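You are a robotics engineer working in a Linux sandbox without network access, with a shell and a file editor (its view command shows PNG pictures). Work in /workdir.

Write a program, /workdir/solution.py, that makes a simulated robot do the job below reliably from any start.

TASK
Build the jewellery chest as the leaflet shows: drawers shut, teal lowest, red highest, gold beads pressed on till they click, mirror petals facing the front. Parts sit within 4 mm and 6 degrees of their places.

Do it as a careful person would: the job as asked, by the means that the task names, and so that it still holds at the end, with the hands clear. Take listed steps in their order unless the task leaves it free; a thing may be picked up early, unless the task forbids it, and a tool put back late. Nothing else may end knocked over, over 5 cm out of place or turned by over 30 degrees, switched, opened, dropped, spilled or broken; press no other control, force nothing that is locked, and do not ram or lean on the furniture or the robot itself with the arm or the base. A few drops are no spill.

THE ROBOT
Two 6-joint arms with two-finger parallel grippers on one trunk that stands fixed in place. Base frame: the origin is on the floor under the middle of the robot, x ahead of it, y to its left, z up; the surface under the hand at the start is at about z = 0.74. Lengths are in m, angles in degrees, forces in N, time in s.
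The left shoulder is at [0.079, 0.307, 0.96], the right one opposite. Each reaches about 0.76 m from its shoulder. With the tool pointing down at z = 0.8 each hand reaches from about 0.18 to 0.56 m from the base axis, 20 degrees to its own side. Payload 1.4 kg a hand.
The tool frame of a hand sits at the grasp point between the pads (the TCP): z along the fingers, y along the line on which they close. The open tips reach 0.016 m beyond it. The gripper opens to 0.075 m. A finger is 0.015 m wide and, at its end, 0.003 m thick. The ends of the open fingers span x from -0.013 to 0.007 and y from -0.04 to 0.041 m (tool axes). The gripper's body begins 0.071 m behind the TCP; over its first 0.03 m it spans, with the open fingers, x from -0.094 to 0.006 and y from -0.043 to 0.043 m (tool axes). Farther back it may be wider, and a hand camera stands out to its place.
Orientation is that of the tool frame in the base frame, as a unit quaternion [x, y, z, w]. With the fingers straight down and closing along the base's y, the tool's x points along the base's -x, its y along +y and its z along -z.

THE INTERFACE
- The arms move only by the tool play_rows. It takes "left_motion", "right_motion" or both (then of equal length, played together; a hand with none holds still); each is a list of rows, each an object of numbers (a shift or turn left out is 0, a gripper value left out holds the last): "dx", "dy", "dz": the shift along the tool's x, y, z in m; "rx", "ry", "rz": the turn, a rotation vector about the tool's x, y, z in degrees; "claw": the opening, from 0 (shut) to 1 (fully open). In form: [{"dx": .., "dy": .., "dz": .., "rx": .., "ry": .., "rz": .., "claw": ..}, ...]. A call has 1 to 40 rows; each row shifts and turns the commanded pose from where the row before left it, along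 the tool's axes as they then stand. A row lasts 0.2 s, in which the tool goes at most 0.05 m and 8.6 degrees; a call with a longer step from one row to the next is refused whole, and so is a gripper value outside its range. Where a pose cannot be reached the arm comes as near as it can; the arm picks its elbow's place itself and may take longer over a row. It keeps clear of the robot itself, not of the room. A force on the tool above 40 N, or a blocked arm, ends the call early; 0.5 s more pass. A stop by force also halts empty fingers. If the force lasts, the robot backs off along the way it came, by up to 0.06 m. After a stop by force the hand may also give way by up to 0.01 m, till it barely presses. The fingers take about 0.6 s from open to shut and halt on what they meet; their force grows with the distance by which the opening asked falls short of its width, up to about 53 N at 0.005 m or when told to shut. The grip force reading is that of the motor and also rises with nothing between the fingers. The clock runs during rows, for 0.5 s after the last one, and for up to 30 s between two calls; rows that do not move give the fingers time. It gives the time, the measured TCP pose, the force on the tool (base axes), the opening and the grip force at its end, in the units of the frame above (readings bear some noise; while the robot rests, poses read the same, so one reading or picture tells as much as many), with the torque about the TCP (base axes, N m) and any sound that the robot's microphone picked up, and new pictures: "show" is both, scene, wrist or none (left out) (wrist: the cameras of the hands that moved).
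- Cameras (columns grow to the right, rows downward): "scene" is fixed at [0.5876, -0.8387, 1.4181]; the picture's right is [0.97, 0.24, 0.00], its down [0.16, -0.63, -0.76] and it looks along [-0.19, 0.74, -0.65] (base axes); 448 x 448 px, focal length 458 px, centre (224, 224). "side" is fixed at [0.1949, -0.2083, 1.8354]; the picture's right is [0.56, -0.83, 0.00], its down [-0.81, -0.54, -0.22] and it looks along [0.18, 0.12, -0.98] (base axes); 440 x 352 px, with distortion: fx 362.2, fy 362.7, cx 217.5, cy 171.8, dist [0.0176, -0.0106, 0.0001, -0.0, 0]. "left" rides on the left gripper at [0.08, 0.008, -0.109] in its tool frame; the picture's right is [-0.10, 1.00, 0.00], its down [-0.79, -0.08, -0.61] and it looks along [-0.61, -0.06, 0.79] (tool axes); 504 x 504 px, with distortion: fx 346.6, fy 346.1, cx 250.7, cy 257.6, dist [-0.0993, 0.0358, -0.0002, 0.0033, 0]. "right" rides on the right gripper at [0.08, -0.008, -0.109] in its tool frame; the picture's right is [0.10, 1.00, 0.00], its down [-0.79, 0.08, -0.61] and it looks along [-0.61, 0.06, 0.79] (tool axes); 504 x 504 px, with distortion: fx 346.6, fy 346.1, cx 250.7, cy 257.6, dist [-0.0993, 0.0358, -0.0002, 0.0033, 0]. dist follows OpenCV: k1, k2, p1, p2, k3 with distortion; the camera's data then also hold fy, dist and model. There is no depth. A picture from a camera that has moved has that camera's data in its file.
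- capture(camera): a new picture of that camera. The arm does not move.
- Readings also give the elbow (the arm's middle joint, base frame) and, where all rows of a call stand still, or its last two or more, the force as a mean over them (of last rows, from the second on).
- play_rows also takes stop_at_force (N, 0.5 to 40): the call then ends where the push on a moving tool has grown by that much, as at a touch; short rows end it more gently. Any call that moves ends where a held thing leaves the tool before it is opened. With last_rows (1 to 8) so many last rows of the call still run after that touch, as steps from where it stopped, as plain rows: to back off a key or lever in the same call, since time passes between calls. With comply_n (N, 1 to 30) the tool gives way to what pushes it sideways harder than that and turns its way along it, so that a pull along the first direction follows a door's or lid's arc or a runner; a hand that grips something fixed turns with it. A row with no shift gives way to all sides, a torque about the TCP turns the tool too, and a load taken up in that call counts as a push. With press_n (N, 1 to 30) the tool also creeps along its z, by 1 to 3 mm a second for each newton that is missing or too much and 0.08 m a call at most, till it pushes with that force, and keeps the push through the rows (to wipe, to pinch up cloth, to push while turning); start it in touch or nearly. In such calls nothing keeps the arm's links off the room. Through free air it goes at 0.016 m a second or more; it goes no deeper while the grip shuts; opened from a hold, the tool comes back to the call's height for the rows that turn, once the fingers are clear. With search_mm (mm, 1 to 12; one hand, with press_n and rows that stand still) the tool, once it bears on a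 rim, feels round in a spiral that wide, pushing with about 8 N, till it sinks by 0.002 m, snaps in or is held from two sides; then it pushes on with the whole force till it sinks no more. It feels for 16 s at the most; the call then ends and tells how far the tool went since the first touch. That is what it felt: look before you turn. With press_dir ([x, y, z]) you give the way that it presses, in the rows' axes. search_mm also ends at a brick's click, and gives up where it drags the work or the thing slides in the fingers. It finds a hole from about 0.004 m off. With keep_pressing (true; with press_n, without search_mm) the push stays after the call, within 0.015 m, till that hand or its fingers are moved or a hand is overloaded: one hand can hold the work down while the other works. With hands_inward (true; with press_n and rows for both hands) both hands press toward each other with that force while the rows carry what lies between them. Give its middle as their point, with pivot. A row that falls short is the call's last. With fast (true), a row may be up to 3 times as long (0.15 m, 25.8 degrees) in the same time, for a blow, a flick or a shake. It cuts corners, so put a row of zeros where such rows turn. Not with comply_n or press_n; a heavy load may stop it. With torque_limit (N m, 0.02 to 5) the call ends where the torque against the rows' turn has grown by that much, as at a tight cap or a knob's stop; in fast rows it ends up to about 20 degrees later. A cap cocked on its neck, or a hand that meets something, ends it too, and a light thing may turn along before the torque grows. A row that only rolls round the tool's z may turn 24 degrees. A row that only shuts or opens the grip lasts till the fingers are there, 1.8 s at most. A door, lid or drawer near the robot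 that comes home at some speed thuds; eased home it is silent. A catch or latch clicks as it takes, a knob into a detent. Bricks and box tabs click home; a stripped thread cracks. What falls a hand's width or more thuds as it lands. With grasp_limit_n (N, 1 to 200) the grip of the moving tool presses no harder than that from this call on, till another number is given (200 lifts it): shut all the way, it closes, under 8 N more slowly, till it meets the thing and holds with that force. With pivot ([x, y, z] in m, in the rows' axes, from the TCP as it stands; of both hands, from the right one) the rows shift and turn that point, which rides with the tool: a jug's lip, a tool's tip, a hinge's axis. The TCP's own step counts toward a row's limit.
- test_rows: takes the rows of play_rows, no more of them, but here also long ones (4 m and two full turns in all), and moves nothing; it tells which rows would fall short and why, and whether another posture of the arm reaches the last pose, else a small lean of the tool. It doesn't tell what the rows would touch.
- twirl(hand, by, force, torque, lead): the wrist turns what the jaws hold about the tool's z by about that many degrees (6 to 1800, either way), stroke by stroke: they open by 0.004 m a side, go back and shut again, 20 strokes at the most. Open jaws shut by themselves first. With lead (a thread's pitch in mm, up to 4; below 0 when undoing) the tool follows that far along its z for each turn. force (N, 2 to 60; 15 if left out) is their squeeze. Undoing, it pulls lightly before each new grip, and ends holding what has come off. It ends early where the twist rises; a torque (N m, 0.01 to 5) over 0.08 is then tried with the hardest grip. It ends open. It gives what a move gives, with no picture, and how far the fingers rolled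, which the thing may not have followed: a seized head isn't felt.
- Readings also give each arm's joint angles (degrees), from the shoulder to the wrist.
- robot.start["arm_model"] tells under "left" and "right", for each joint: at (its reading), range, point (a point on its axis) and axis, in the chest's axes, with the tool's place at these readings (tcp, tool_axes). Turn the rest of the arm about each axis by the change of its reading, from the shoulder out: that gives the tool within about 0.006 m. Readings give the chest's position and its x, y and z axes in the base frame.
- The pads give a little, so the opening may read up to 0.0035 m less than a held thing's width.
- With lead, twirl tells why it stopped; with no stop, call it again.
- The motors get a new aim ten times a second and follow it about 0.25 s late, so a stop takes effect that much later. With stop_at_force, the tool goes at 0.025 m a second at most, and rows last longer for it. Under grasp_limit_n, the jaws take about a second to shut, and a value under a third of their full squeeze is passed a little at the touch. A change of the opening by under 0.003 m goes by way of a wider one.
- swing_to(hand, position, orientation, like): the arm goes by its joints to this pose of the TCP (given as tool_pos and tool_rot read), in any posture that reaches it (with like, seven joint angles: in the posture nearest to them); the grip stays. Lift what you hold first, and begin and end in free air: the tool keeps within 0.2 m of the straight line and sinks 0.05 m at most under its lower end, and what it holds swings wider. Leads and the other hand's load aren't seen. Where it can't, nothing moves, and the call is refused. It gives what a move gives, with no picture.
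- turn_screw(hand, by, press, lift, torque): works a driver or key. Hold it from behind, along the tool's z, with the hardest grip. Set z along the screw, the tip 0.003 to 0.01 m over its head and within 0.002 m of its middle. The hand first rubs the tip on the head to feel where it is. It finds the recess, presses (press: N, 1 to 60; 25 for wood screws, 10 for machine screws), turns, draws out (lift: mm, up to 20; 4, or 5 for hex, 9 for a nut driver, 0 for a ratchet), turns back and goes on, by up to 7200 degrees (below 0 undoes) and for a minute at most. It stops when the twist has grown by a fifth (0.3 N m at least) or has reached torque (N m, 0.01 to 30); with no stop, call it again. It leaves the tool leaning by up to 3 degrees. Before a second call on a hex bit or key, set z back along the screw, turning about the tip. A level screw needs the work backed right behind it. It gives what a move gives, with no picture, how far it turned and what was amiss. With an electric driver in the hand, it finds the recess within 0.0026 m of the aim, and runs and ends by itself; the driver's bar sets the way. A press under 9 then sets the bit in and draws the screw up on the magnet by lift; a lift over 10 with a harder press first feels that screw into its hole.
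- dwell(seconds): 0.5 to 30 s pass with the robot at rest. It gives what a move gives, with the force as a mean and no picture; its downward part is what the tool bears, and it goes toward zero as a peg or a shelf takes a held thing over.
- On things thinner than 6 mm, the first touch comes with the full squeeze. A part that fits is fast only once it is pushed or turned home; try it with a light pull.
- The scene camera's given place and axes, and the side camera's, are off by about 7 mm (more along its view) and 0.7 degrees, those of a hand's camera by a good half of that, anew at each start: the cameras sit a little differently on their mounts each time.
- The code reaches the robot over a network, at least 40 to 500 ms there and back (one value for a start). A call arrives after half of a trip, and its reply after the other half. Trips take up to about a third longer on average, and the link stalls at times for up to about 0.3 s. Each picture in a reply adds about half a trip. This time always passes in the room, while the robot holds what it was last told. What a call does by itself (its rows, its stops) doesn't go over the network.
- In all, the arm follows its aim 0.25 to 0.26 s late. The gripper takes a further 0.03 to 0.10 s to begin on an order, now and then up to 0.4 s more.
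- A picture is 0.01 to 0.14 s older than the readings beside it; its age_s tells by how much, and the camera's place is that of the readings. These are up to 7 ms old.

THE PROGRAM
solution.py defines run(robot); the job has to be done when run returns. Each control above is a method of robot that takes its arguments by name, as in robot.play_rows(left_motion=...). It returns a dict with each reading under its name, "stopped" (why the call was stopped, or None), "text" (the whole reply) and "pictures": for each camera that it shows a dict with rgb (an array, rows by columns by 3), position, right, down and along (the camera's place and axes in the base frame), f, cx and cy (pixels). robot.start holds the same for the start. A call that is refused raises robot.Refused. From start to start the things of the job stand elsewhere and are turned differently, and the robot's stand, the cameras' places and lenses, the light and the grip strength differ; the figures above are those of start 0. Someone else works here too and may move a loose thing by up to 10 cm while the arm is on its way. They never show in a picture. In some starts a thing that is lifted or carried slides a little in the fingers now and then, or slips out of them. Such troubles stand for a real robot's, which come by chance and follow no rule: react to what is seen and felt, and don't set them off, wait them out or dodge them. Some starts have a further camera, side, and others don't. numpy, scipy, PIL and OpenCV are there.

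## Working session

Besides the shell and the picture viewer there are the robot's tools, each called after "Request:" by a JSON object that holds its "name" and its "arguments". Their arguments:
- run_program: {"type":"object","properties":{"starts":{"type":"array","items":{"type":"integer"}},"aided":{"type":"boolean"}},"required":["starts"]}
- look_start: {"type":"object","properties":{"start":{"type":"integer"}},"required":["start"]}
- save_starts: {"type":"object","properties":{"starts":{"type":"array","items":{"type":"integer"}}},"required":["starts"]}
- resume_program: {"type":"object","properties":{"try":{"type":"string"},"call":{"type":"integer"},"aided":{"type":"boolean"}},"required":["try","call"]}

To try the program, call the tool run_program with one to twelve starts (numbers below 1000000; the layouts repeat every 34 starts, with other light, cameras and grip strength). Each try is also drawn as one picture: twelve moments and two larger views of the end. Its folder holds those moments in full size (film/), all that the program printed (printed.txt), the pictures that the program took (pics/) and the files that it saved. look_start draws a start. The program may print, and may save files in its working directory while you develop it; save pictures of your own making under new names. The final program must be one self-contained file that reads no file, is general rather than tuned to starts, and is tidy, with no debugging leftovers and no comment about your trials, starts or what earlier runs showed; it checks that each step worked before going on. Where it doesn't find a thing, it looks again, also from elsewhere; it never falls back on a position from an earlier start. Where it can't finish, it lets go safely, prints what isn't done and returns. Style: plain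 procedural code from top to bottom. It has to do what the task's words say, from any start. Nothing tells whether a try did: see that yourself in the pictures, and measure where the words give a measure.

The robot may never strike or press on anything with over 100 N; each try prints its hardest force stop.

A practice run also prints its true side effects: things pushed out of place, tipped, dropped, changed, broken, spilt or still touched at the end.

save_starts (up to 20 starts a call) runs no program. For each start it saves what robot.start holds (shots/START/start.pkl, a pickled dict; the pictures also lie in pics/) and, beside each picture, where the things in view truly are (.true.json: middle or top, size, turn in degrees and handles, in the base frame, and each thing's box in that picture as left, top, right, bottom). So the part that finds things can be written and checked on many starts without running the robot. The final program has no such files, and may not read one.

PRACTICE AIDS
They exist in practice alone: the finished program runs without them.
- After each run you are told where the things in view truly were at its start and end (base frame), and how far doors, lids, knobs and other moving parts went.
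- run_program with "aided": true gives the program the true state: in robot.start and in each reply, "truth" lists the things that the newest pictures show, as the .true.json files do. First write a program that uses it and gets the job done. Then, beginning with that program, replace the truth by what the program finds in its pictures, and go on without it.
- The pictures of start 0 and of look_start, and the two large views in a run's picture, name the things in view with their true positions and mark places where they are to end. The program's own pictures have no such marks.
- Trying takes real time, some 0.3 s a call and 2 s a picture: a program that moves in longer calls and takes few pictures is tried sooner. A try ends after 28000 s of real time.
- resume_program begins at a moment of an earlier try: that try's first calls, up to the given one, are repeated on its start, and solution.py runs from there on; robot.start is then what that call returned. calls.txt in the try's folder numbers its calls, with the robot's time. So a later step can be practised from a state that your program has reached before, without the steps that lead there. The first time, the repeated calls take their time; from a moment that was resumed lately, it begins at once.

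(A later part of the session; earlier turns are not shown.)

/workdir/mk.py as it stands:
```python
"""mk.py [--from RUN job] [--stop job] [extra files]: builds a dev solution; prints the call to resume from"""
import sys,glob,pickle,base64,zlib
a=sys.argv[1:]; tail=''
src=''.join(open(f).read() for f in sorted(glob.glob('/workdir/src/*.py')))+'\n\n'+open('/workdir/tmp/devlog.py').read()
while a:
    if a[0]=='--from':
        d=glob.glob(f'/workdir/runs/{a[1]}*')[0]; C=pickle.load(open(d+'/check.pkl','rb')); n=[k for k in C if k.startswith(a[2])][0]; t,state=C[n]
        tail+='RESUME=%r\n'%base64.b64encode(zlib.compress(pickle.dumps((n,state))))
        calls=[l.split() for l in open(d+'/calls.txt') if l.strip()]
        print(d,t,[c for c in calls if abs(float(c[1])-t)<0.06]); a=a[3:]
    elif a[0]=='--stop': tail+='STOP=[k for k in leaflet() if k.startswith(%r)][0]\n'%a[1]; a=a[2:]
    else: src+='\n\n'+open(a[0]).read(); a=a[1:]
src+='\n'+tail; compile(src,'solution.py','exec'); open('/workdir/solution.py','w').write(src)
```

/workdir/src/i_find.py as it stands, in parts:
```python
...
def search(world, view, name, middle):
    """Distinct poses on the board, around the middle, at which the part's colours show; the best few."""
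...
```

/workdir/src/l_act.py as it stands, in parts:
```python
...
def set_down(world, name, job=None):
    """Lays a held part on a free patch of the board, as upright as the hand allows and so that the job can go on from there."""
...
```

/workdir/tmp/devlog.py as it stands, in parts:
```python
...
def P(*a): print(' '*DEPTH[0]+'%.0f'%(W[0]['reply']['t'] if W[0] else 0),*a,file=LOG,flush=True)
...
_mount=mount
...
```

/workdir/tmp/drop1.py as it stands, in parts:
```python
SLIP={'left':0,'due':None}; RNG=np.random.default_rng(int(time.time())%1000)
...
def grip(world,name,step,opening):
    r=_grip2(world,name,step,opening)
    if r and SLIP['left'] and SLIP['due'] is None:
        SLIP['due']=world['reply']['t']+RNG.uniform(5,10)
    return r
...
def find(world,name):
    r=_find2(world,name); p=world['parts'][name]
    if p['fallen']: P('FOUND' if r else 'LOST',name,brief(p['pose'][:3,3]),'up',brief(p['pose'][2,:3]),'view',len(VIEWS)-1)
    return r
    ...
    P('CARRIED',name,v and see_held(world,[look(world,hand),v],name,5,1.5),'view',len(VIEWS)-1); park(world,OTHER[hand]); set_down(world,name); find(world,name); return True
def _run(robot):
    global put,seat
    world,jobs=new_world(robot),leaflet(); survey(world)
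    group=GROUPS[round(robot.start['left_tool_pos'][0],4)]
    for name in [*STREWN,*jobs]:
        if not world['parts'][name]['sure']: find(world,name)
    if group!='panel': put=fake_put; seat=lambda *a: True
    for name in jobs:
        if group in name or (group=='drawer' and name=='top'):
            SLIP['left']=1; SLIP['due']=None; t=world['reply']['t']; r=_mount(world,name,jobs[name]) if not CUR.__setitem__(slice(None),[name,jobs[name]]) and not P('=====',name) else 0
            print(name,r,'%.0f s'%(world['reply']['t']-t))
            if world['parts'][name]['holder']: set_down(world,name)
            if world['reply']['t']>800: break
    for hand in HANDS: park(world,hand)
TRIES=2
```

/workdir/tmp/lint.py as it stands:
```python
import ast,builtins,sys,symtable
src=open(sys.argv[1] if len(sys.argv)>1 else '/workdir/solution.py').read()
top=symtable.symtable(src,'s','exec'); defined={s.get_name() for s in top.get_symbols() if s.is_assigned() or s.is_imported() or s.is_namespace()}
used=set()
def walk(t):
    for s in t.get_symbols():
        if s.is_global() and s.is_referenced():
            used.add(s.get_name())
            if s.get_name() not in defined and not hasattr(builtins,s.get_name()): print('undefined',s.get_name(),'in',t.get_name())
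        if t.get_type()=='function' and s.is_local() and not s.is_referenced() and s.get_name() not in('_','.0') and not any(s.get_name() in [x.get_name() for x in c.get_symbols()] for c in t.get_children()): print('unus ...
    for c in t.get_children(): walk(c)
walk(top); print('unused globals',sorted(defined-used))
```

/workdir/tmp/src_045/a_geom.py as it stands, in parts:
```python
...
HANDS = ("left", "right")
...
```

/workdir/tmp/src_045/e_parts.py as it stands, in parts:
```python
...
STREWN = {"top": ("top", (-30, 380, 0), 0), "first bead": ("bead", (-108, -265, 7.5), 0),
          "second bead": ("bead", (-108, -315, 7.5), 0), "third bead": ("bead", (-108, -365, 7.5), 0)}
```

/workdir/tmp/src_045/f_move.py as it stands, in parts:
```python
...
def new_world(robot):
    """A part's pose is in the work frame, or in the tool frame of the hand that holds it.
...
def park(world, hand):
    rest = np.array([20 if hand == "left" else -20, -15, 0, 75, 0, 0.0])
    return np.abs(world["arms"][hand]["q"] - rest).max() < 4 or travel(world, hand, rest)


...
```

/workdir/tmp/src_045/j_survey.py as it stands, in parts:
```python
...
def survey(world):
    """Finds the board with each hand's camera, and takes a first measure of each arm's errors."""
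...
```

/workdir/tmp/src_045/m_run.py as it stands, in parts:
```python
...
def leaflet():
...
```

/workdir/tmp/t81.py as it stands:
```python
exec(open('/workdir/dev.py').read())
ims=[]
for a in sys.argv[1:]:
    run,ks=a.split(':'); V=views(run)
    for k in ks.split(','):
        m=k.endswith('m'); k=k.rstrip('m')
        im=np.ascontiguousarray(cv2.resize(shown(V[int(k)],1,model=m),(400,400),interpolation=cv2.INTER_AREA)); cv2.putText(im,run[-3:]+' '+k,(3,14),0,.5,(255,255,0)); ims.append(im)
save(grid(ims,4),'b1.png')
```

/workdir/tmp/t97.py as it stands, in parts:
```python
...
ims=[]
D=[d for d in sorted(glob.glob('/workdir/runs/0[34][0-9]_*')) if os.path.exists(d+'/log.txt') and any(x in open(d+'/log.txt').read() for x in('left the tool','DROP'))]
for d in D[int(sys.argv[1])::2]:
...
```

```bash
cd /workdir && python - <<'EOF'
s=open('tmp/drop1.py').read().split('def _run(robot):')[0]
s=s.replace("RNG.uniform(5,10)","RNG.uniform(4,10)")
s+='''def _run(robot):
    global put,seat
    world,jobs=new_world(robot),leaflet(); survey(world); ok=True
    for name in [*STREWN,*jobs]:
        if not world['parts'][name]['sure']: find(world,name)
    for name in jobs:
        if ('petal' in name or (ok and ('panel' in name or name=='top'))) and world['reply']['t']<1700:
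            SLIP['left']=1; SLIP['due']=None; t=world['reply']['t']; CUR[:]=name,jobs[name]; P('=====',name); r=_mount(world,name,jobs[name])
            print(name,r,'%.0f s'%(world['reply']['t']-t))
            if world['parts'][name]['holder']: set_down(world,name)
            if not r and 'petal' not in name: ok=False; put=fake_put; seat=lambda *a: True
    for hand in HANDS: park(world,hand)
TRIES=7
'''
open('tmp/drop2.py','w').write(s)
EOF
sed -i 's/0\[34\]\[0-9\]_/04[2-5]_/' tmp/t97.py
(OMP_NUM_THREADS=1 python tmp/t97.py 1 > tmp/o1.txt 2>&1 &) ; OMP_NUM_THREADS=1 python tmp/blind.py 21 2>&1 | tail -4; while pgrep -f t97.py >/dev/null; do sleep 2; done; cat tmp/o1.txt; python mk.py tmp/drop2.py; python tmp/lint.py | grep undefined; df -h /workdir | tail -1
```

```text
21 [503. -50. 748.] [-443.   50.  212.] robot 786s looks 79 cpu {'travel': 21, 'viewpoint': 16, 'plan': 14, 'steady': 1}
   top                ok l[18 -3 30] r[-19 44 6] l[-37 -1 6] 1s | look_aslant FAILED
044_start292 50 red drawer 0.84
045_start316 82 first short petal 0.86
045_start330 36 teal drawer 0.83
045_start330 73 first short petal 0.50 study 0.00 [ -1. -31.   3. -51. -26. 118.] angle 40
045_start330 74 first short petal 0.60 study 1.00 [-6. -7. 12. 87. 12. 42.] angle 37
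045_start330 75 first short petal 0.30
045_start330 76 first short petal 0.36
045_start330 77 first short petal 0.00
045_start330 78 first short petal 0.20
045_start330 79 first short petal 0.23
045_start330 80 first short petal 0.00
undefined RESUME in run
/dev/vda        252G  6.7G   75G   9% /
```

Request:
{"name": "run_program", "arguments": {"starts": [340,341,342,347,350,357]}}

```text
start 340: the program ran to its end; ended at 536 s after 199 calls; force stops 0; side effects: none; picture: runs/046_start340/film.png
truly, at the start (base frame, m): chest side panel middle [0.53, -0.018, 0.816], turned 0.0 degrees; chest side panel middle [0.53, 0.04, 0.816], turned 0.0 degrees; chest back panel middle [0.53, 0.101, 0.816], turned 0.0 degrees; marble chest top middle [0.409, 0.253, 0.759], turned -28.0 degrees; teal chest drawer middle [0.403, -0.315, 0.765], turned -90.0 degrees; purple chest drawer middle [0.533, -0.315, 0.765], turned -90.0 degrees; red chest drawer middle [0.533, -0.445, 0.765], turned -90.0 degrees; tall crest petal middle [0.391, -0.016, 0.791], turned 0.0 degrees; short crest petal middle [0.39, 0.042, 0.779], turned 0.0 degrees; short crest petal middle [0.39, 0.1, 0.779], turned 0.0 degrees; gold drawer bead middle [0.395, -0.415, 0.755], turned -90.0 degrees; gold drawer bead middle [0.389, -0.456, 0.755], turned -72.0 degrees; gold drawer bead middle [0.395, -0.515, 0.755], turned -90.0 degrees; grey project board middle [0.455, -0.15, 0.753], turned -90.0 degrees; marble chest plinth middle [0.503, -0.15, 0.759], turned -90.0 degrees
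truly, at the end (base frame, m): chest side panel middle [0.601, -0.109, 0.795], turned -180.0 degrees; chest side panel middle [0.53, 0.04, 0.816], turned 0.0 degrees; chest back panel middle [0.53, 0.101, 0.816], turned 0.0 degrees; marble chest top middle [0.409, 0.253, 0.759], turned -28.0 degrees; teal chest drawer middle [0.403, -0.315, 0.765], turned -90.0 degrees; purple chest drawer middle [0.533, -0.315, 0.765], turned -90.0 degrees; red chest drawer middle [0.533, -0.445, 0.765], turned -90.0 degrees; tall crest petal middle [0.474, -0.147, 0.776], turned -87.0 degrees; short crest petal middle [0.522, -0.157, 0.774], turned -175.0 degrees; short crest petal middle [0.515, -0.067, 0.763], turned 89.0 degrees; gold drawer bead middle [0.395, -0.415, 0.755], turned -90.0 degrees; gold drawer bead middle [0.389, -0.456, 0.755], turned -72.0 degrees; gold drawer bead middle [0.395, -0.515, 0.755], turned -90.0 degrees
first side panel False 156 s
first short petal False 161 s
second short petal True 89 s
tall petal True 64 s

start 341: the program ran to its end; ended at 794 s after 308 calls; force stops 0; side effects: chest side is still touched; picture: runs/046_start341/film.png
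truly, at the start (base frame, m): chest side panel middle [0.48, 0.031, 0.816], turned 0.0 degrees; chest side panel middle [0.48, 0.089, 0.816], turned 0.0 degrees; chest back panel middle [0.48, 0.151, 0.816], turned 0.0 degrees; marble chest top middle [0.372, 0.259, 0.759], turned -20.0 degrees; teal chest drawer middle [0.353, -0.265, 0.765], turned -90.0 degrees; purple chest drawer middle [0.483, -0.265, 0.765], turned -90.0 degrees; red chest drawer middle [0.483, -0.395, 0.765], turned -90.0 degrees; tall crest petal middle [0.341, 0.034, 0.791], turned 0.0 degrees; short crest petal middle [0.34, 0.092, 0.779], turned 0.0 degrees; short crest petal middle [0.34, 0.15, 0.779], turned 0.0 degrees; gold drawer bead middle [0.345, -0.365, 0.755], turned -90.0 degrees; gold drawer bead middle [0.345, -0.415, 0.755], turned -90.0 degrees; gold drawer bead middle [0.345, -0.465, 0.755], turned -90.0 degrees; grey project board middle [0.405, -0.1, 0.753], turned -90.0 degrees; marble chest plinth middle [0.453, -0.1, 0.759], turned -90.0 degrees
truly, at the end (base frame, m): chest side panel middle [0.455, -0.06, 0.82], turned 0.0 degrees; chest side panel middle [0.166, -0.003, 0.103], turned 64.0 degrees; chest back panel middle [0.48, 0.151, 0.816], turned 0.0 degrees; marble chest top middle [0.372, 0.259, 0.759], turned -20.0 degrees; teal chest drawer middle [0.353, -0.265, 0.765], turned -90.0 degrees; purple chest drawer middle [0.483, -0.265, 0.765], turned -90.0 degrees; red chest drawer middle [0.483, -0.395, 0.765], turned -90.0 degrees; tall crest petal middle [0.422, -0.1, 0.774], turned -70.0 degrees; short crest petal middle [0.437, -0.137, 0.774], turned -93.0 degrees; short crest petal middle [0.484, -0.129, 0.774], turned 169.0 degrees; gold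 drawer bead middle [0.345, -0.365, 0.755], turned -90.0 degrees; gold drawer bead middle [0.345, -0.415, 0.755], turned -90.0 degrees; gold drawer bead middle [0.345, -0.465, 0.755], turned -90.0 degrees
first side panel True 59 s
second side panel False 141 s
first short petal True 160 s
second short petal True 185 s
tall petal True 185 s

start 342: the program ran to its end; ended at 1624 s after 460 calls; force stops 0; side effects: none; picture: runs/046_start342/film.png
truly, at the start (base frame, m): chest side panel middle [0.53, 0.031, 0.816], turned 0.0 degrees; chest side panel middle [0.53, 0.089, 0.816], turned 0.0 degrees; chest back panel middle [0.53, 0.151, 0.816], turned 0.0 degrees; marble chest top middle [0.501, 0.281, 0.759], turned -125.0 degrees; teal chest drawer middle [0.403, -0.265, 0.765], turned -90.0 degrees; purple chest drawer middle [0.533, -0.265, 0.765], turned -90.0 degrees; red chest drawer middle [0.533, -0.395, 0.765], turned -90.0 degrees; tall crest petal middle [0.391, 0.034, 0.791], turned 0.0 degrees; short crest petal middle [0.39, 0.092, 0.779], turned 0.0 degrees; short crest petal middle [0.39, 0.15, 0.779], turned 0.0 degrees; gold drawer bead middle [0.395, -0.365, 0.755], turned -90.0 degrees; gold drawer bead middle [0.395, -0.415, 0.755], turned -90.0 degrees; gold drawer bead middle [0.38, -0.446, 0.755], turned 0.0 degrees; grey project board middle [0.455, -0.1, 0.753], turned -90.0 degrees; marble chest plinth middle [0.503, -0.1, 0.759], turned -90.0 degrees
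truly, at the end (base frame, m): chest side panel middle [0.397, 0.147, 0.761], turned 20.0 degrees; chest side panel middle [0.473, 0.125, 0.816], turned 1.0 degrees; chest back panel middle [0.473, 0.189, 0.816], turned 1.0 degrees; marble chest top middle [0.443, 0.319, 0.759], turned -124.0 degrees; teal chest drawer middle [0.353, -0.229, 0.765], turned -89.0 degrees; purple chest drawer middle [0.483, -0.227, 0.765], turned -89.0 degrees; red chest drawer middle [0.487, -0.357, 0.765], turned -89.0 degrees; tall crest petal middle [0.371, 0.094, 0.752], turned 2.0 degrees; short crest petal middle [0.31, -0.067, 0.752], turned -115.0 degrees; short crest petal middle [0.441, -0.025, 0.774], turned -89.0 degrees; gold drawer bead middle [0.349, -0.329, 0.755], turned -88.0 degrees; gold drawer bead middle [0.35, -0.379, 0.755], turned -88.0 degrees; gold drawer bead middle [0.337, -0.411, 0.755], turned 2.0 degrees
first side panel False 224 s
first short petal True 500 s
second short petal True 313 s
tall petal False 513 s

start 347: the program ran to its end; ended at 915 s after 309 calls; force stops 0; side effects: none; picture: runs/046_start347/film.png
truly, at the start (base frame, m): chest side panel middle [0.53, 0.081, 0.816], turned 0.0 degrees; chest side panel middle [0.53, 0.139, 0.816], turned 0.0 degrees; chest back panel middle [0.53, 0.201, 0.816], turned 0.0 degrees; marble chest top middle [0.431, 0.351, 0.759], turned -119.0 degrees; teal chest drawer middle [0.403, -0.215, 0.765], turned -90.0 degrees; purple chest drawer middle [0.533, -0.215, 0.765], turned -90.0 degrees; red chest drawer middle [0.533, -0.345, 0.765], turned -90.0 degrees; tall crest petal middle [0.391, 0.084, 0.791], turned 0.0 degrees; short crest petal middle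 [0.39, 0.142, 0.779], turned 0.0 degrees; short crest petal middle [0.39, 0.2, 0.779], turned 0.0 degrees; gold drawer bead middle [0.407, -0.305, 0.755], turned -28.0 degrees; gold drawer bead middle [0.395, -0.365, 0.755], turned -90.0 degrees; gold drawer bead middle [0.395, -0.415, 0.755], turned -90.0 degrees; grey project board middle [0.455, -0.05, 0.753], turned -90.0 degrees; marble chest plinth middle [0.503, -0.05, 0.759], turned -90.0 degrees
truly, at the end (base frame, m): chest side panel middle [0.353, 0.013, 0.754], turned -138.0 degrees; chest side panel middle [0.53, 0.139, 0.816], turned 0.0 degrees; chest back panel middle [0.53, 0.201, 0.816], turned 0.0 degrees; marble chest top middle [0.431, 0.351, 0.759], turned -119.0 degrees; teal chest drawer middle [0.403, -0.215, 0.765], turned -90.0 degrees; purple chest drawer middle [0.533, -0.215, 0.765], turned -90.0 degrees; red chest drawer middle [0.533, -0.345, 0.765], turned -90.0 degrees; tall crest petal middle [0.327, -0.054, 0.752], turned 48.0 degrees; short crest petal middle [0.51, -0.043, 0.784], turned 98.0 degrees; short crest petal middle [0.42, 0.119, 0.752], turned -9.0 degrees; gold drawer bead middle [0.407, -0.305, 0.755], turned -28.0 degrees; gold drawer bead middle [0.395, -0.365, 0.755], turned -90.0 degrees; gold drawer bead middle [0.395, -0.415, 0.755], turned -90.0 degrees
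first side panel False 238 s
first short petal False 251 s
second short petal False 83 s
tall petal False 269 s

start 350: the program ran to its end; ended at 1212 s after 389 calls; force stops 0; side effects: chest crest on the floor; picture: runs/046_start350/film.png
truly, at the start (base frame, m): chest side panel middle [0.58, 0.131, 0.816], turned 0.0 degrees; chest side panel middle [0.58, 0.189, 0.816], turned 0.0 degrees; chest back panel middle [0.58, 0.251, 0.816], turned 0.0 degrees; marble chest top middle [0.545, 0.364, 0.759], turned -104.0 degrees; teal chest drawer middle [0.453, -0.165, 0.765], turned -90.0 degrees; purple chest drawer middle [0.583, -0.165, 0.765], turned -90.0 degrees; red chest drawer middle [0.583, -0.295, 0.765], turned -90.0 degrees; tall crest petal middle [0.441, 0.134, 0.791], turned 0.0 degrees; short crest petal middle [0.44, 0.192, 0.779], turned 0.0 degrees; short crest petal middle [0.44, 0.25, 0.779], turned 0.0 degrees; gold drawer bead middle [0.445, -0.265, 0.755], turned -90.0 degrees; gold drawer bead middle [0.455, -0.309, 0.755], turned -70.0 degrees; gold drawer bead middle [0.445, -0.365, 0.755], turned -90.0 degrees; grey project board middle [0.505, 0.0, 0.753], turned -90.0 degrees; marble chest plinth middle [0.553, 0.0, 0.759], turned -90.0 degrees
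truly, at the end (base frame, m): chest side panel middle [0.555, 0.04, 0.82], turned 0.0 degrees; chest side panel middle [0.556, -0.04, 0.82], turned -180.0 degrees; chest back panel middle [0.688, 0.253, 0.787], turned 180.0 degrees; marble chest top middle [0.545, 0.364, 0.759], turned -104.0 degrees; teal chest drawer middle [0.451, -0.167, 0.765], turned -89.0 degrees; purple chest drawer middle [0.583, -0.165, 0.765], turned -90.0 degrees; red chest drawer middle [0.583, -0.295, 0.765], turned -90.0 degrees; tall crest petal middle [0.517, 0.005, 0.774], turned -83.0 degrees; short crest petal middle [0.243, -0.141, 0.014], turned 39.0 degrees; short crest petal middle [0.397, 0.327, 0.752], turned 51.0 degrees; gold drawer bead middle [0.445, -0.265, 0.755], turned -90.0 degrees; gold drawer bead middle [0.455, -0.309, 0.755], turned -70.0 degrees; gold drawer bead middle [0.445, -0.365, 0.755], turned -90.0 degrees
first side panel True 76 s
second side panel True 220 s
back panel False 155 s
first short petal False 166 s
second short petal True 339 s
tall petal False 184 s

start 357: the program ran to its end; ended at 777 s after 286 calls; force stops 0; side effects: none; picture: runs/046_start357/film.png
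truly, at the start (base frame, m): chest side panel middle [0.53, 0.131, 0.816], turned 0.0 degrees; chest side panel middle [0.53, 0.189, 0.816], turned 0.0 degrees; chest back panel middle [0.53, 0.251, 0.816], turned 0.0 degrees; marble chest top middle [0.361, 0.359, 0.759], turned -53.0 degrees; teal chest drawer middle [0.403, -0.165, 0.765], turned -90.0 degrees; purple chest drawer middle [0.533, -0.165, 0.765], turned -90.0 degrees; red chest drawer middle [0.533, -0.295, 0.765], turned -90.0 degrees; tall crest petal middle [0.391, 0.134, 0.791], turned 0.0 degrees; short crest petal middle [0.39, 0.192, 0.779], turned 0.0 degrees; short crest petal middle [0.39, 0.25, 0.779], turned 0.0 degrees; gold drawer bead middle [0.41, -0.267, 0.755], turned 120.0 degrees; gold drawer bead middle [0.395, -0.315, 0.755], turned -90.0 degrees; gold drawer bead middle [0.395, -0.365, 0.755], turned -90.0 degrees; grey project board middle [0.455, 0.0, 0.753], turned -90.0 degrees; marble chest plinth middle [0.503, 0.0, 0.759], turned -90.0 degrees
truly, at the end (base frame, m): chest side panel middle [0.505, 0.04, 0.82], turned 0.0 degrees; chest side panel middle [0.216, -0.035, 0.052], turned -167.0 degrees; chest back panel middle [0.53, 0.251, 0.816], turned 0.0 degrees; marble chest top middle [0.361, 0.358, 0.759], turned -53.0 degrees; teal chest drawer middle [0.403, -0.165, 0.765], turned -90.0 degrees; purple chest drawer middle [0.533, -0.165, 0.765], turned -90.0 degrees; red chest drawer middle [0.533, -0.295, 0.765], turned -90.0 degrees; tall crest petal middle [0.482, 0.015, 0.774], turned -107.0 degrees; short crest petal middle [0.498, -0.036, 0.774], turned -90.0 degrees; short crest petal middle [0.503, 0.077, 0.764], turned 91.0 degrees; gold drawer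 bead middle [0.41, -0.267, 0.755], turned 120.0 degrees; gold drawer bead middle [0.395, -0.315, 0.755], turned -90.0 degrees; gold drawer bead middle [0.395, -0.365, 0.755], turned -90.0 degrees
first side panel True 60 s
second side panel False 136 s
first short petal True 248 s
second short petal True 67 s
tall petal True 172 s
```

```bash
cd /workdir; for s in 340 341 342 347 350 357; do echo "--- $s"; grep -E "=====|DROP|FOUND|LOST|plan |> drag|set_down|< pick|< hand_over|CARRIED|!!" runs/046_start$s/log.txt | sed -E 's/\[\(.*\)\]/[..]/' | cut -c1-105 | awk '{$1=$1};1' | tr '\n' '|' | sed 's/=====/\n==/g; s/first short petal//g; s/second short petal//g; s/tall petal//g; s/first side panel//g; s/second side panel//g; s/back panel//g' | cut -c1-900; echo; done
```

```text
--- 340
58 
== |58 plan  1.7s [..]|83 DROP  T[-3.9 42.5 59.5 0 0.8 -0.2]|214 LOST  [-176.8 23.5 47.8] up [0.1 0.9 0.3] view 30|214 
== |214 plan  1.9s [..]|235 DROP  T[-17.3 33.4 224.8 -0.9 -2 -59.2]|237 !! None ['heard: thud']|374 LOST  [-224.3 -225 3.9] up [0.4 -0.7 0.5] view 52|374 
== |374 plan  1.3s [..]|398 DROP  T[16.5 38.1 212.4 0 0 -89.5]|400 !! None ['heard: thud']|402 CARRIED  None view 53|402 > set_down |463 FOUND  [-247.5 -346.9 1.6] up [0.1 -1 -0.1] view 60|463 
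== |463 plan  1.2s [..]|492 DROP  T[18.3 2.9 204.5 -0.3 0.9 -89]|494 !! None ['heard: thud']|495 CARRIED  None view 61|499 > set_down |527 FOUND  [12.4 105 38.4] up [-0.8 0.1 -0.6] view 63|

--- 341
61 
== |61 plan  1.1s [..]|88 DROP  T[-0.4 39.8 56.8 -0.9 0.7 -0.5]|120 
== |120 plan  0.5s [..]|145 DROP  T[-140.3 142.2 162.1 10.4 9.1 96.5]|146 !! None ['heard: thud, thud']|148 < hand_over False|261 LOST  [-142.5 141.7 0] up [0 0 1] view 32|261 
== |261 plan  1.6s [..]|294 DROP  T[15.1 -35.5 208.2 -1 0.8 -89.5]|295 !! None ['heard: thud']|297 CARRIED  None view 33|297 > set_down |421 LOST  [-220.9 -45.8 5.6] up [0.3 -0.4 0.9] view 51|421 
== |421 plan  1.1s [..]|449 DROP  T[16.2 35.9 208.5 -1.1 0.1 -89.5]|451 !! None ['heard: thud']|452 CARRIED  None view 52|455 > set_down |605 LOST  [-244.8 195.9 5.3] up [0.1 -1 0.1] view 70|605 
== |605 plan  1.9s [..]|634 DROP  T[19.1 1.9 216.4 0.6 0.1 -89.2]|636 !! None ['heard: thud']|637 CARRIED  None view 71|640 > set_down |790 LOST  [-227.4 -90.6 83.4] up [0.3 -0.5 -0.8] view 89|

--- 342
58 
== |58 plan  1.4s [..]|80 DROP  T[-2.3 42.7 63.1 0 0.5 -0.1]|110 plan  0.6s [..]|147 plan  0.6s [..]|176 plan  0.5s [..]|203 plan  0.4s [..]|232 plan  0.3s [..]|260 plan  0.7s [..]|282 < hand_over False|282 > set_down |290 !! None ['heard: thud']|292 
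== |292 plan  7.7s [..]|342 < hand_over False cpu 3.2|342 plan  6.1s [..]|360 DROP  T[-164.3 143.7 74.7 0.8 2.5 -7.5]|363 < hand_over False cpu 4.0|491 FOUND  [-174.1 130.8 3] up [0 1 0] view 58|491 plan  3.2s [..] LAY|523 > set_down |578 FOUND  [-119.5 299 4.8] up [0 1 0] view 61|578 plan  34.6s [..]|764 CARRIED  True view 70|770 > set_down |792 FOUND  [-156.4 6.1 2.5] up [0 -1 0] view 71|792 
== |792 plan  1.6s [..]|819 DROP  T[-74.2 300.8 182.7 0.2 -7.5 -1.1]|821 !! None ['heard: thud']|822 < hand_over False|900 FOUND  [-69.9 290.2 1.6] up [0 0.9 0.4] view 79|900 plan  10.6s [..]|1065 CARRIED  True view 87|1071 > set_down |1078 !! None ['heard: thud']|1105 FOUND  [-33.4 182.3 -4.6] up [0 0.9 -0.3] view 89|1105 
== |1105 plan  1.5s [..]|1105 < pick False|1131 plan  1.3s [..]|1170 DROP  T[-174.1 111.8 124.3 -0.4 6.1 -34.7]|1172 !! None ['heard: thud']|1173 < hand_over False|1182 FOUND  [-156 120.6 2.8] up [-0.2 -1 0.1] view 92|1182 plan  1.0s None|1182 > drag |1218 FOUND  [-147.9 111.5 2.5] up [0 -1 0] view 93|1218 plan  1.1s None|1218 > drag |1618 LOST  [-0.2 -228.7 1] up [-0.3 0.9 -0.2] view 118|

--- 347
60 
== |60 plan  1.1s [..]|81 DROP  T[-0.8 45.3 60.3 0.2 -0.2 0.4]|105 plan  0.5s [..]|136 plan  0.5s [..]|164 plan  0.4s [..]|194 plan  0.4s [..]|230 plan  0.7s [..]|256 < hand_over False|256 plan  0.5s [..]|299 < hand_over False|299 > set_down |307 
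== |307 plan  1.3s [..]|348 DROP  T[0.3 44.1 255 -0.3 4.9 -88]|350 !! None ['heard: thud']|558 LOST  [-230.6 -275.9 8.7] up [-0.5 -0.5 0.7] view 67|558 
== |558 plan  1.8s [..]|577 < pick False|589 plan  1.5s [..]|622 DROP  T[-82.3 203.3 222.1 2.5 -7.1 -20.5]|623 !! None ['heard: thud']|640 FOUND  [-79.8 186.5 3] up [0 1 0] view 71|640 plan  1.1s None|640 > drag |640 
== |640 plan  1.8s [..]|693 DROP  T[-118.4 64.1 185.9 11.1 7.4 -73]|695 !! None ['heard: thud']|701 FOUND  [-196 9.8 2.6] up [0.2 1 0] view 73|701 plan  1.0s None|701 > drag |750 FOUND  [-198.7 15.8 3] up [0 1 0] view 74|750 plan  1.5s [..]|778 < pick False|784 FOUND  [-198.6 16.1 3] up [0 1 0] view 76|784 plan  3.7s [..]|811 < pick False|816 FOUND  [-198.6 16.2 3] up [0 1 0] view 78|816 plan  4.4s [..]|843 < pick False|850 FOUND  [-198.4 15.9 3] up [0 1 0] view 80|850 plan  2.4s [..]|874 < pick False|879 FOUND  [-198.6 15.8 3] up [0 1 0] view 82|879 plan  2.3s [..]|910 < pick False|

--- 350
66 
== |66 plan  1.4s [..]|88 DROP  T[-1.7 48.4 57.3 0.5 0.5 0.1]|141 
== |141 plan  0.6s [..]|166 DROP  T[-198.1 68.9 280.7 12 -10.6 -74.4]|168 !! None ['heard: thud']|170 < hand_over False|185 FOUND  [-238.7 81.4 2.6] up [0 -1 0] view 16|185 plan  0.6s [..]|230 < pick False|232 FOUND  [-245.9 75.3 2.6] up [0 -1 0] view 18|232 plan  0.5s [..]|362 
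== |362 plan  2.1s [..]|388 DROP  T[20.6 253.6 97.2 -1.2 0 179.9]|392 < hand_over False|517 LOST  [-252.8 -318.3 2.9] up [0.2 -1 0] view 44|517 
== |517 plan  1.4s [..]|549 DROP  T[-164.7 46 208 0.9 -38.5 -64.4]|551 !! None ['heard: thud, thud']|553 < hand_over False|683 LOST  [-243.8 -87.6 4.3] up [0 -1 0] view 62|683 
== |683 plan  1.7s [..]|708 DROP  T[-107.2 -102.9 261.4 3.4 -89.1 -72.8]|710 !! None ['heard: thud']|712 < hand_over False|720 FOUND  [-93.3 -106.5 2.5] up [0 -1 0] view 64|720 plan  1.4s None|720 > drag |788 FOUND  [-101.5 -99.3 2.5] up [0 -1 0] view 65|788 plan  1.2s None|788 > drag |852 FOUND  [-113.7 -89 2.5] up [0 -1 0] view 66|852 plan  3.7s [..]|985 CARRIED  True view 74|991 > set_down |1022 FOUND  [-142.6 316.8 2.5] up [0 -1 0] view 75|1022 
== |1022 plan  1.6s [..]|1052 DROP  T[10.9 6.5 213.4 -0.9 0.5 -87.1]|1054 !! None ['heard: thud']|1206 LOST  [94.4 -300.8 8.7] up [-0.4 -0.9 -0.3] view 93|

--- 357
89 
== |89 plan  1.4s [..]|114 DROP  T[-2.5 48.2 56.2 0.6 0.4 0.1]|148 
== |148 plan  0.6s [..]|169 DROP  T[-158.5 48.2 127.4 11.5 10.6 -89.8]|171 !! None ['heard: thud, thud']|173 < hand_over False|284 LOST  [-160.5 48.6 0] up [0 0 1] view 34|284 
== |284 plan  1.7s [..]|307 DROP  T[-90.6 -38.8 222.9 22.8 -21 -66.3]|309 !! None ['heard: thud']|310 < hand_over False|318 FOUND  [-108.4 -45.7 2.5] up [0 -1 0] view 36|318 plan  1.9s [..]|389 CARRIED  True view 41|394 > set_down |400 !! None ['heard: thud']|533 LOST  [-223.7 11.5 7.7] up [-0.3 -0.9 0.1] view 59|533 
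== |533 plan  1.0s [..]|560 DROP  T[20.7 42 217.3 0.3 0.3 -89.2]|562 !! None ['heard: thud']|563 CARRIED  None view 60|566 > set_down |600 FOUND  [9.1 64.1 24.6] up [0.8 -0.3 -0.5] view 62|600 
== |600 plan  1.6s [..]|629 DROP  T[19.1 0 213 0.3 0.3 -89.9]|631 !! None ['heard: thud']|632 CARRIED  None view 63|632 > set_down |772 LOST  [-259.3 -250.3 0.3] up [0 -1 -0.2] view 81|
```

```bash
cd /workdir && for s in 340 342 347 350 357 341; do echo "--- $s"; python - $s <<'EOF'
import sys,re
L=open(f'/workdir/runs/046_start{sys.argv[1]}/log.txt').read().split('\n'); out=[]; i=0
while i<len(L):
    l=L[i]
    if '> study_part' in l:
        j=i+1; S=[]; v=''
        while j<len(L) and re.search(r'look#|fit \d+ \d+ |claw|travel',L[j]) and len(S)<13:
            m=re.search(r'fit (\d+ \d+) .* (\S+)$',L[j])
            if m: S.append(float(m[2])); v=m[1]
            j+=1
        ok='< study_part' not in L[j]
        out.append('%s:%s%s'%(v.replace(' ','+'),'%.2f'%max(S) if S else '-','*' if ok else ''))
    if 'FOUND' in l or 'LOST' in l: out.append(l.split()[1]+'\n')
    i+=1
print(' '.join(out))
EOF
done 2>&1 | grep -v "^ *FOUND$" | cut -c1-220
```

```text
--- 340
12+13:0.38* 16+17:0.49* 19+20:0.45* LOST
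 32+33:0.51* 34+35:0.27* 36+37:0.63* 38+39:0.38* 47+48:0.44* LOST
 55+56:0.45* 59+60:0.62* FOUND
 62+63:0.63* FOUND

--- 342
50+51:0.61* 52+53:0.55* 54+55:0.43* 56+57:0.44* FOUND
 60+61:0.85* FOUND
 74+75:0.58* FOUND
 88+89:0.67* FOUND
 94+95:0.37* 96+97:0.55* 98+99:0.44* 100+101:0.36* 102+103:0.38* 104+105:0.55* 106+107:0.44* 108+109:0.40* 114+115:0.37* LOST

--- 347
47+48:0.48* 50+51:0.72* 52+53:0.46* 54+55:0.31* 57+58:0.48* 62+63:0.44* LOST

--- 350
15+16:0.92* FOUND
 26+27:0.46* 28+29:0.38* 43+44:0.31* LOST
 48+49:0.33* LOST
 86+87:0.49* LOST

--- 357
LOST
 44+45:0.45* 47+48:0.57* LOST
 61+62:0.96* FOUND
 65+66:0.34* 78+79:0.24* LOST

--- 341
LOST
 35+36:0.50* 44+45:0.26* LOST
 54+55:0.42* 64+65:0.35* LOST
 72+73:0.19* 74+75:0.28* LOST
```

```bash
cd /workdir && grep -n -A22 "750 plan" runs/046_start347/log.txt | cut -c1-170; python tmp/t81.py 046_start347:71,75,77 046_start342:44,45,72,73,92,93,94 046_start340:11,12
```

```text
539:750 plan tall petal 1.5s [('right', 0, 15, 20, 0.0, -1.0, 0.0, 42), ('left', -7, 0, 59, 1.0, 0.0, -0.3, 5)] 
540-750 > pick tall petal
541- 763 stroke r [-4.2 -0.5 -4.3 0.5 0.6 0.1] 
542- 766 stroke r [0.7 0.2 -0.2 -0.1 0 0] 
543- 766 look#75 r  [0 0 -0.5 0 0.3 0]
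544- 766 fit 75 tall [-1.7 0.4 -0.1 0.2 0.2 -0.2] 0.80
545- 766 > grip tall petal 64.57
546-  769 stroke r [-0.2 -1.4 9.8 -0.2 -0.3 -0.4] 
547-  771 stroke r [4.1 3.1 8.5 0.2 -1.2 0.1] 
548-  773 > let_go right 64.57
549-   776 claw right 64.57 -> 64.90
550- 778 < grip False 
551-778 < pick False 
552-778 > find tall petal
553- 784 look#76 r  [-1.1 0.7 0.2 -0.1 0 -0.1]
554- 784 fit 76 tall [1.7 0.1 0.1 0.4 -0.1 0.3] 0.84
555- 784 fit 76 tall [9.7 -4.1 0 0 0 -11.7] 0.33
556- 784 fit 76 tall [8.9 -4.7 1.5 -0.6 0.1 -11.9] 0.38
557- 784 fit 76 tall [0 0 0 0 0 -0.5] 0.84
558- 784 fit 76 tall [-0.1 0.3 -0.1 2.9 0.7 1.3] 0.86
559- 784 fit 76 tall [-0.4 0 0 0 0 2.3] 0.37
560- 784 fit 76 tall [-1 -0.4 -0.5 1.8 -3.1 0.6] 0.42
561- 784 fit 76 tall [0.4 3.2 0 0 0 1.7] 0.40
```

View /workdir/tmp/b1.png

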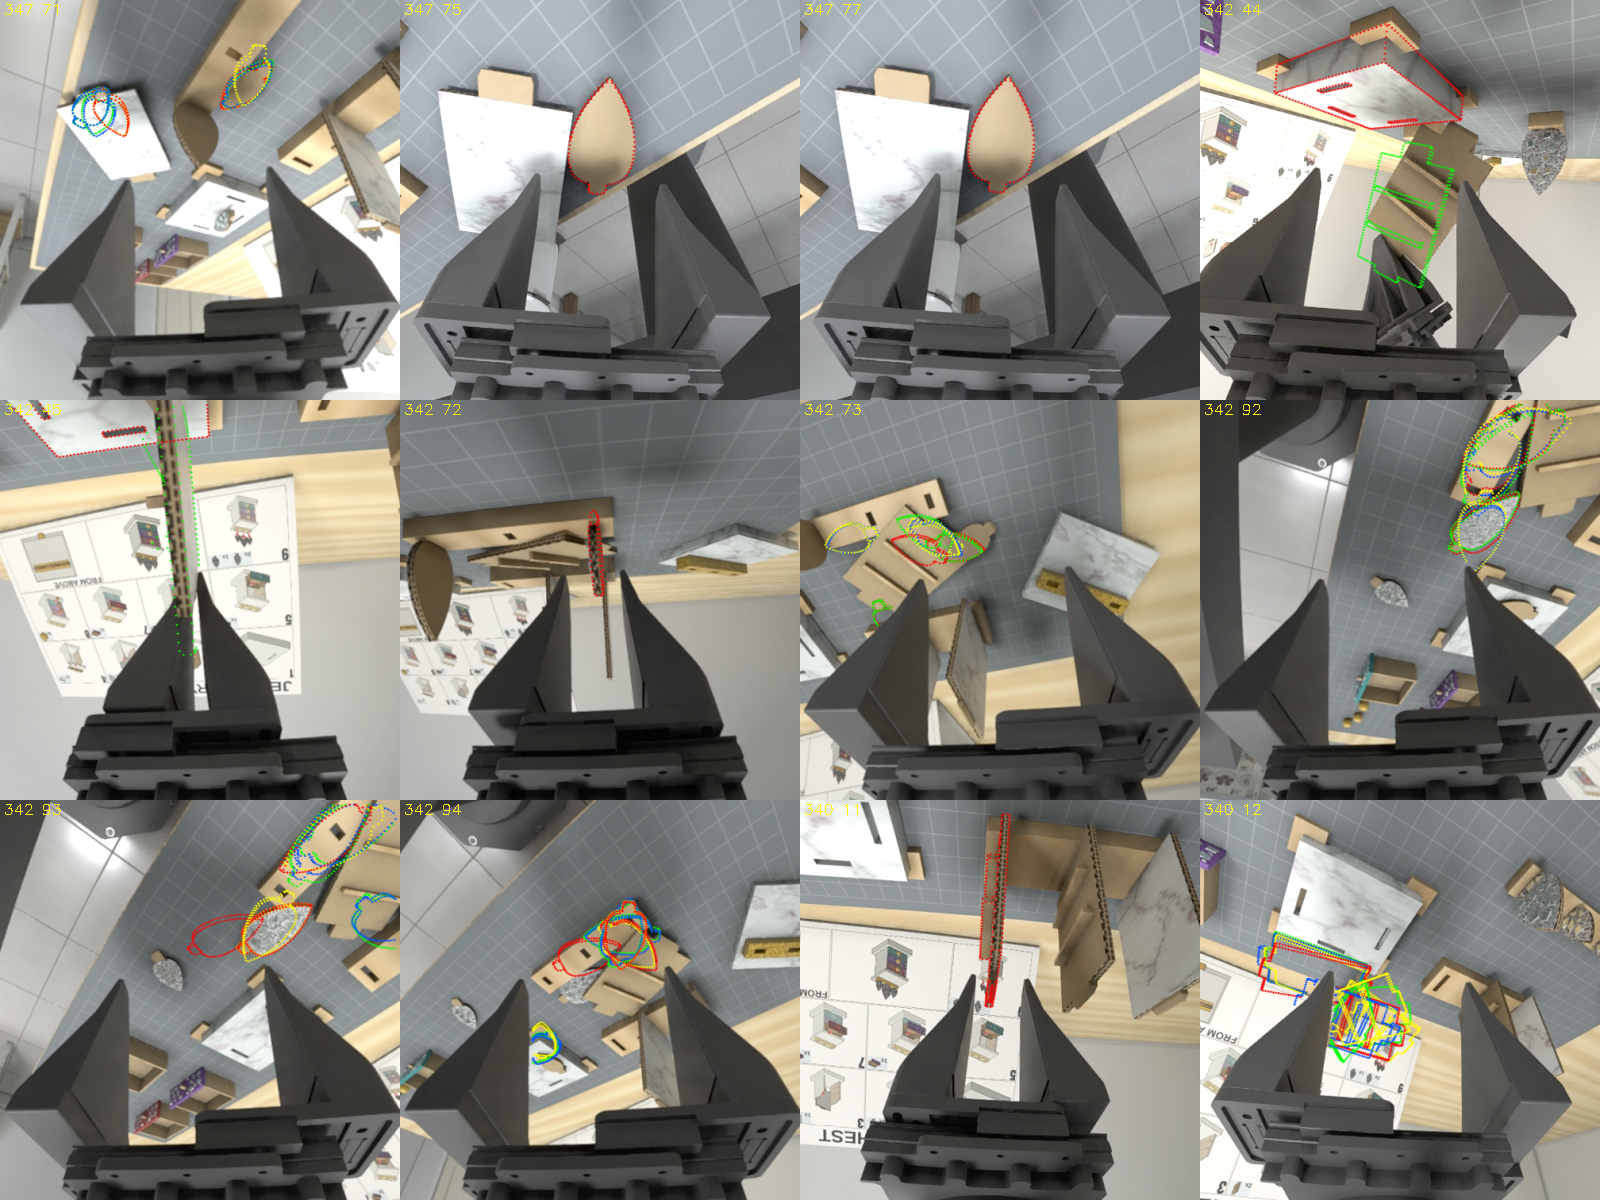

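```bash
cd /workdir && grep -nE "board|glide MISS" runs/046_start342/log.txt runs/046_start350/log.txt runs/046_start347/log.txt | cut -c6-170 | head -30; grep -E "fit [0-9]+ [0-9]+ side" runs/046_start342/log.txt | head -8;  grep -E "fit [0-9]+ [0-9]+ side" runs/046_start347/log.txt | head -5; grep -E "fit [0-9]+ [0-9]+ side" runs/046_start350/log.txt | head -4
```

```text
046_start342/log.txt:63: 95 glide MISS l [0 0 -23.6 0 0 0] [4.1 -3.2 11.2 -0.8 -1.4 0.3] F [1.6, -1.8, 4.0]
046_start342/log.txt:457:  664 glide MISS l [-35.1 21.1 18.7 0 0 0] [-0.3 5.5 -7.6 0.7 0.5 0.9] F [1.5, -1.2, -1.0]
046_start342/log.txt:751: 1162 glide MISS l [0 0 32 0 0 0] [-9.2 3.4 -27.1 2.2 4.9 -1.9] F [4.0, -2.7, -8.7]
046_start342/log.txt:780: 1211 glide MISS l [-34.6 -40.3 -6.5 0.1 0.2 0] [-0.6 -0.7 -8.1 0.3 0.4 -0.1] F [0.0, 1.7, 0.4]
046_start342/log.txt:805: 1268 glide MISS r [-0.4 0.3 -10.9 0.2 0.2 0.1] [7.6 6.6 4.7 1.8 -1.9 0] F [-2.4, -2.4, 8.2]
046_start342/log.txt:806: 1273 glide MISS r [-45.9 80.6 -4.7 -1.8 1.9 0] [29.4 -2.4 5.1 0.5 -4.7 -3.5] F [1.4, -5.0, 4.5]
046_start350/log.txt:475: 776 glide MISS l [-88.2 99.7 -3.7 0.7 0.4 0.1] [5.2 -8.7 -1.4 -2.8 -1.9 -0.2] F [2.8, -2.8, 0.4]
046_start350/log.txt:491: 834 glide MISS l [1.4 -0.3 -11.2 0.3 0.6 -0.1] [5.1 -8.3 5.4 -2.1 -1.2 -0.3] F [1.1, 0.2, 1.9]
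046_start350/log.txt:492: 840 glide MISS l [-94.6 78.9 -5.4 2.1 1.2 0.3] [6.3 -9.9 -0.9 -2.3 -2 0.2] F [2.0, -1.5, 1.3]
046_start350/log.txt:531:  904 glide MISS r [-18.2 -27.9 30.2 0 0 0] [-2.4 -3.2 -6.2 -0.9 0.6 -0.3] F [1.0, 0.7, 0.7]
046_start350/log.txt:567:  1016 glide MISS l [-30.1 -21.2 26 0 0 0] [-7.2 2.4 -1.9 0.4 0.7 0] F [1.5, 0.8, -2.1]
046_start347/log.txt:199:   299 glide MISS r [11.3 -41.9 11.9 0 0 0] [-7.7 12.3 -2.5 0.6 0.3 2] F [-3.0, 0.4, 0.4]
046_start347/log.txt:205:  307 glide MISS l [-7.9 44.3 0.9 0 0 0] [-2.9 1.7 -13 0.2 1.9 0.7] F [0.1, 0.9, -1.3]
046_start347/log.txt:419: 577 glide MISS r [-0.2 -4.1 4.3 0 0 0] [-10.7 3.1 -7.4 -0.7 0.4 1.9] F [1.3, 0.1, -1.0]
046_start347/log.txt:680:  905 glide MISS l [-2.7 2.4 13.5 0 0 0] [-4.4 5.4 -1.9 0.9 0.5 0.2] F [0.6, -0.9, 0.1]
  88 fit 11 12 side [-3.3 -0.1 8.7 0.1 -0.4 0.1] 0.52
  104 fit 13 14 side [12.7 0.7 0.6 0.1 -6.3 -0.7] 0.28
  110 fit 15 16 side [8.7 1.2 -0.6 0.5 -1.3 0.2] 0.28
  135 fit 17 18 side [4.2 0.1 -2.6 -0.1 0.1 -0.5] 0.29
  142 fit 19 20 side [6.2 -0.6 1.1 -0.6 -0.7 -0.3] 0.28
  147 fit 21 22 side [10.3 -1.3 3.5 -0.7 0.3 0] 0.32
  162 fit 23 24 side [-0.9 0.9 -1.3 0.3 -0.5 -0.7] 0.28
  172 fit 25 26 side [-7.5 0.5 -11.5 0 0.7 -0.6] 0.31
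  90 fit 11 12 side [15.4 0.7 -5.4 0.3 -3.4 -0.4] 0.35
  97 fit 13 14 side [0.2 0.6 -0.5 -0.2 -0.2 -0.3] 0.34
  105 fit 15 16 side [-6.4 -2.6 4 -1.1 0.5 -0.7] 0.36
  122 fit 17 18 side [14 0.7 -2.1 0.1 -0.7 -0.2] 0.40
  129 fit 19 20 side [28.4 -1.9 -4.1 -1.1 -12.6 -0.6] 0.29
  99 fit 11 12 side [-3.4 -2.2 -17.9 -1 -0.6 0.3] 0.85
  185 fit 15 16 side [-0.4 0.1 0.4 0.3 -0.4 -0.1] 0.68
  185 fit 15 16 side [2.7 0.8 -2.4 0.4 1 2.4] 0.68
  185 fit 15 16 side [2.3 -0.7 -4.2 0.6 -2.5 2.7] 0.92
```

```bash
cd /workdir && grep -hE "glide MISS . \[0 0 32 " runs/04[0-6]*/log.txt | awk '{print $13, $0}' | sort -n | head -12 | cut -c1-130; grep -hE "glide MISS . \[0 0 32 " runs/04[0-6]*/log.txt | wc -l; sed -n 735,756p runs/046_start342/log.txt | cut -c1-140; grep -n -A22 "^def glide" src/f_move.py
```

```text
-27.1  1162 glide MISS l [0 0 32 0 0 0] [-9.2 3.4 -27.1 2.2 4.9 -1.9] F [4.0, -2.7, -8.7]
6.9  1192 glide MISS r [0 0 32 0 0 0] [0.2 -2.2 6.9 -0.1 0 0.4] F [-2.2, -2.0, -0.3]
2
1105 > find tall petal
 1131 look#90 l  [-0.8 1.2 -0.5 0 -0.1 0.2]
 1131 fit 90 tall [0 -0.2 -0.1 -0.3 0 -0.3] 0.71
 1131 fit 90 tall [6.2 5 0.4 0.6 -0.3 4.4] 0.22
 1131 fit 90 tall [-4.4 8.3 -1.6 -0.3 -2.7 -7.6] 0.54
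 1131 fit 90 tall [-2.3 5 -0.9 -1.1 -0.9 -1.2] 0.26
 1131 fit 90 tall [-1.8 7.5 -1.2 1.1 -0.1 5.2] 0.25
 1131 fit 90 side [0 0 0 0 0 0] 0.00
1131 plan tall petal 1.3s [('left', -7, 0, 59, 1.0, 0.0, -0.3, 5), ('right', 7, 0, 32, -1.0, 0.0, -0.3, 5)] 
1131 > pick tall petal
 1156 stroke l [-0.8 -0.7 -1.6 -0.1 0.3 -0.4] 
 1156 look#91 l  [-1.4 -1.4 0.1 0 0 0.3]
 1156 fit 91 tall [-0.2 1 0.2 1.3 -0.2 -2.8] 0.82
 1156 > grip tall petal 27.50
  1158 stroke l [-0.1 -0.3 -0.7 0.1 -0.1 -0.2] 
  1160 claw left 0.00 -> 6.30
 1162 glide MISS l [0 0 32 0 0 0] [-9.2 3.4 -27.1 2.2 4.9 -1.9] F [4.0, -2.7, -8.7]
1162 > hand_over tall petal
 1170 DROP tall petal T[-174.1 111.8 124.3 -0.4 6.1 -34.7]
 1172 !! None ['heard: thud']
 1173 travel FAILED left
1173 < hand_over False 
174:def glide(world, hand, T, speed=10):
175-    """Moves the tool straight to T, leading each joint by its friction."""
176-    arm = world["arms"][hand]
177-    way = joints_to(arm, nudged(tool_at(arm), np.linspace(0, 1, 7)[:, None] * difference(T, tool_at(arm))))
178-    lead = arm["bias"] + FRICTION * np.clip(np.diff(way, axis=0) / 0.02, -1, 1)
179-    return play(world, hand, paced(arm, np.vstack([arm["aim"], way[0] + lead[0], way[1:] + lead]), speed))
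180-
181-
182-def stroke(world, hand, T, way, back):
183-    """Draws back from T and comes forward along the way, so that each joint stops from a known side."""
184-    arm = world["arms"][hand]
185-    start, end = joints_to(arm, np.stack([shifted(T, -back * way), T]))
186-    lead = FRICTION * np.where(end - start > -0.02, 1, -1)
187-    drawn = paced(arm, np.array([arm["aim"], start + arm["bias"] - 1.8 * lead]), 14)
188-    forth = np.linspace(start, end, 2 + int(back / 6)) + arm["bias"] + lead
189-    return play(world, hand, np.vstack([drawn, drawn[-1], forth]))
190-
191-
192-def arrive(world, hand, T, way, back, within):
193-    """Strokes up to T until the tool stops that near it, learning the arm's bias meanwhile.  Backs off if blocked."""
194-    arm = world["arms"][hand]
195-    bias = arm["bias"]
196-    for gain, blocked in ((1.0, 15), (0.7, 7), (0.6, 6), (0.5, 6), (0.5, 6)):
```

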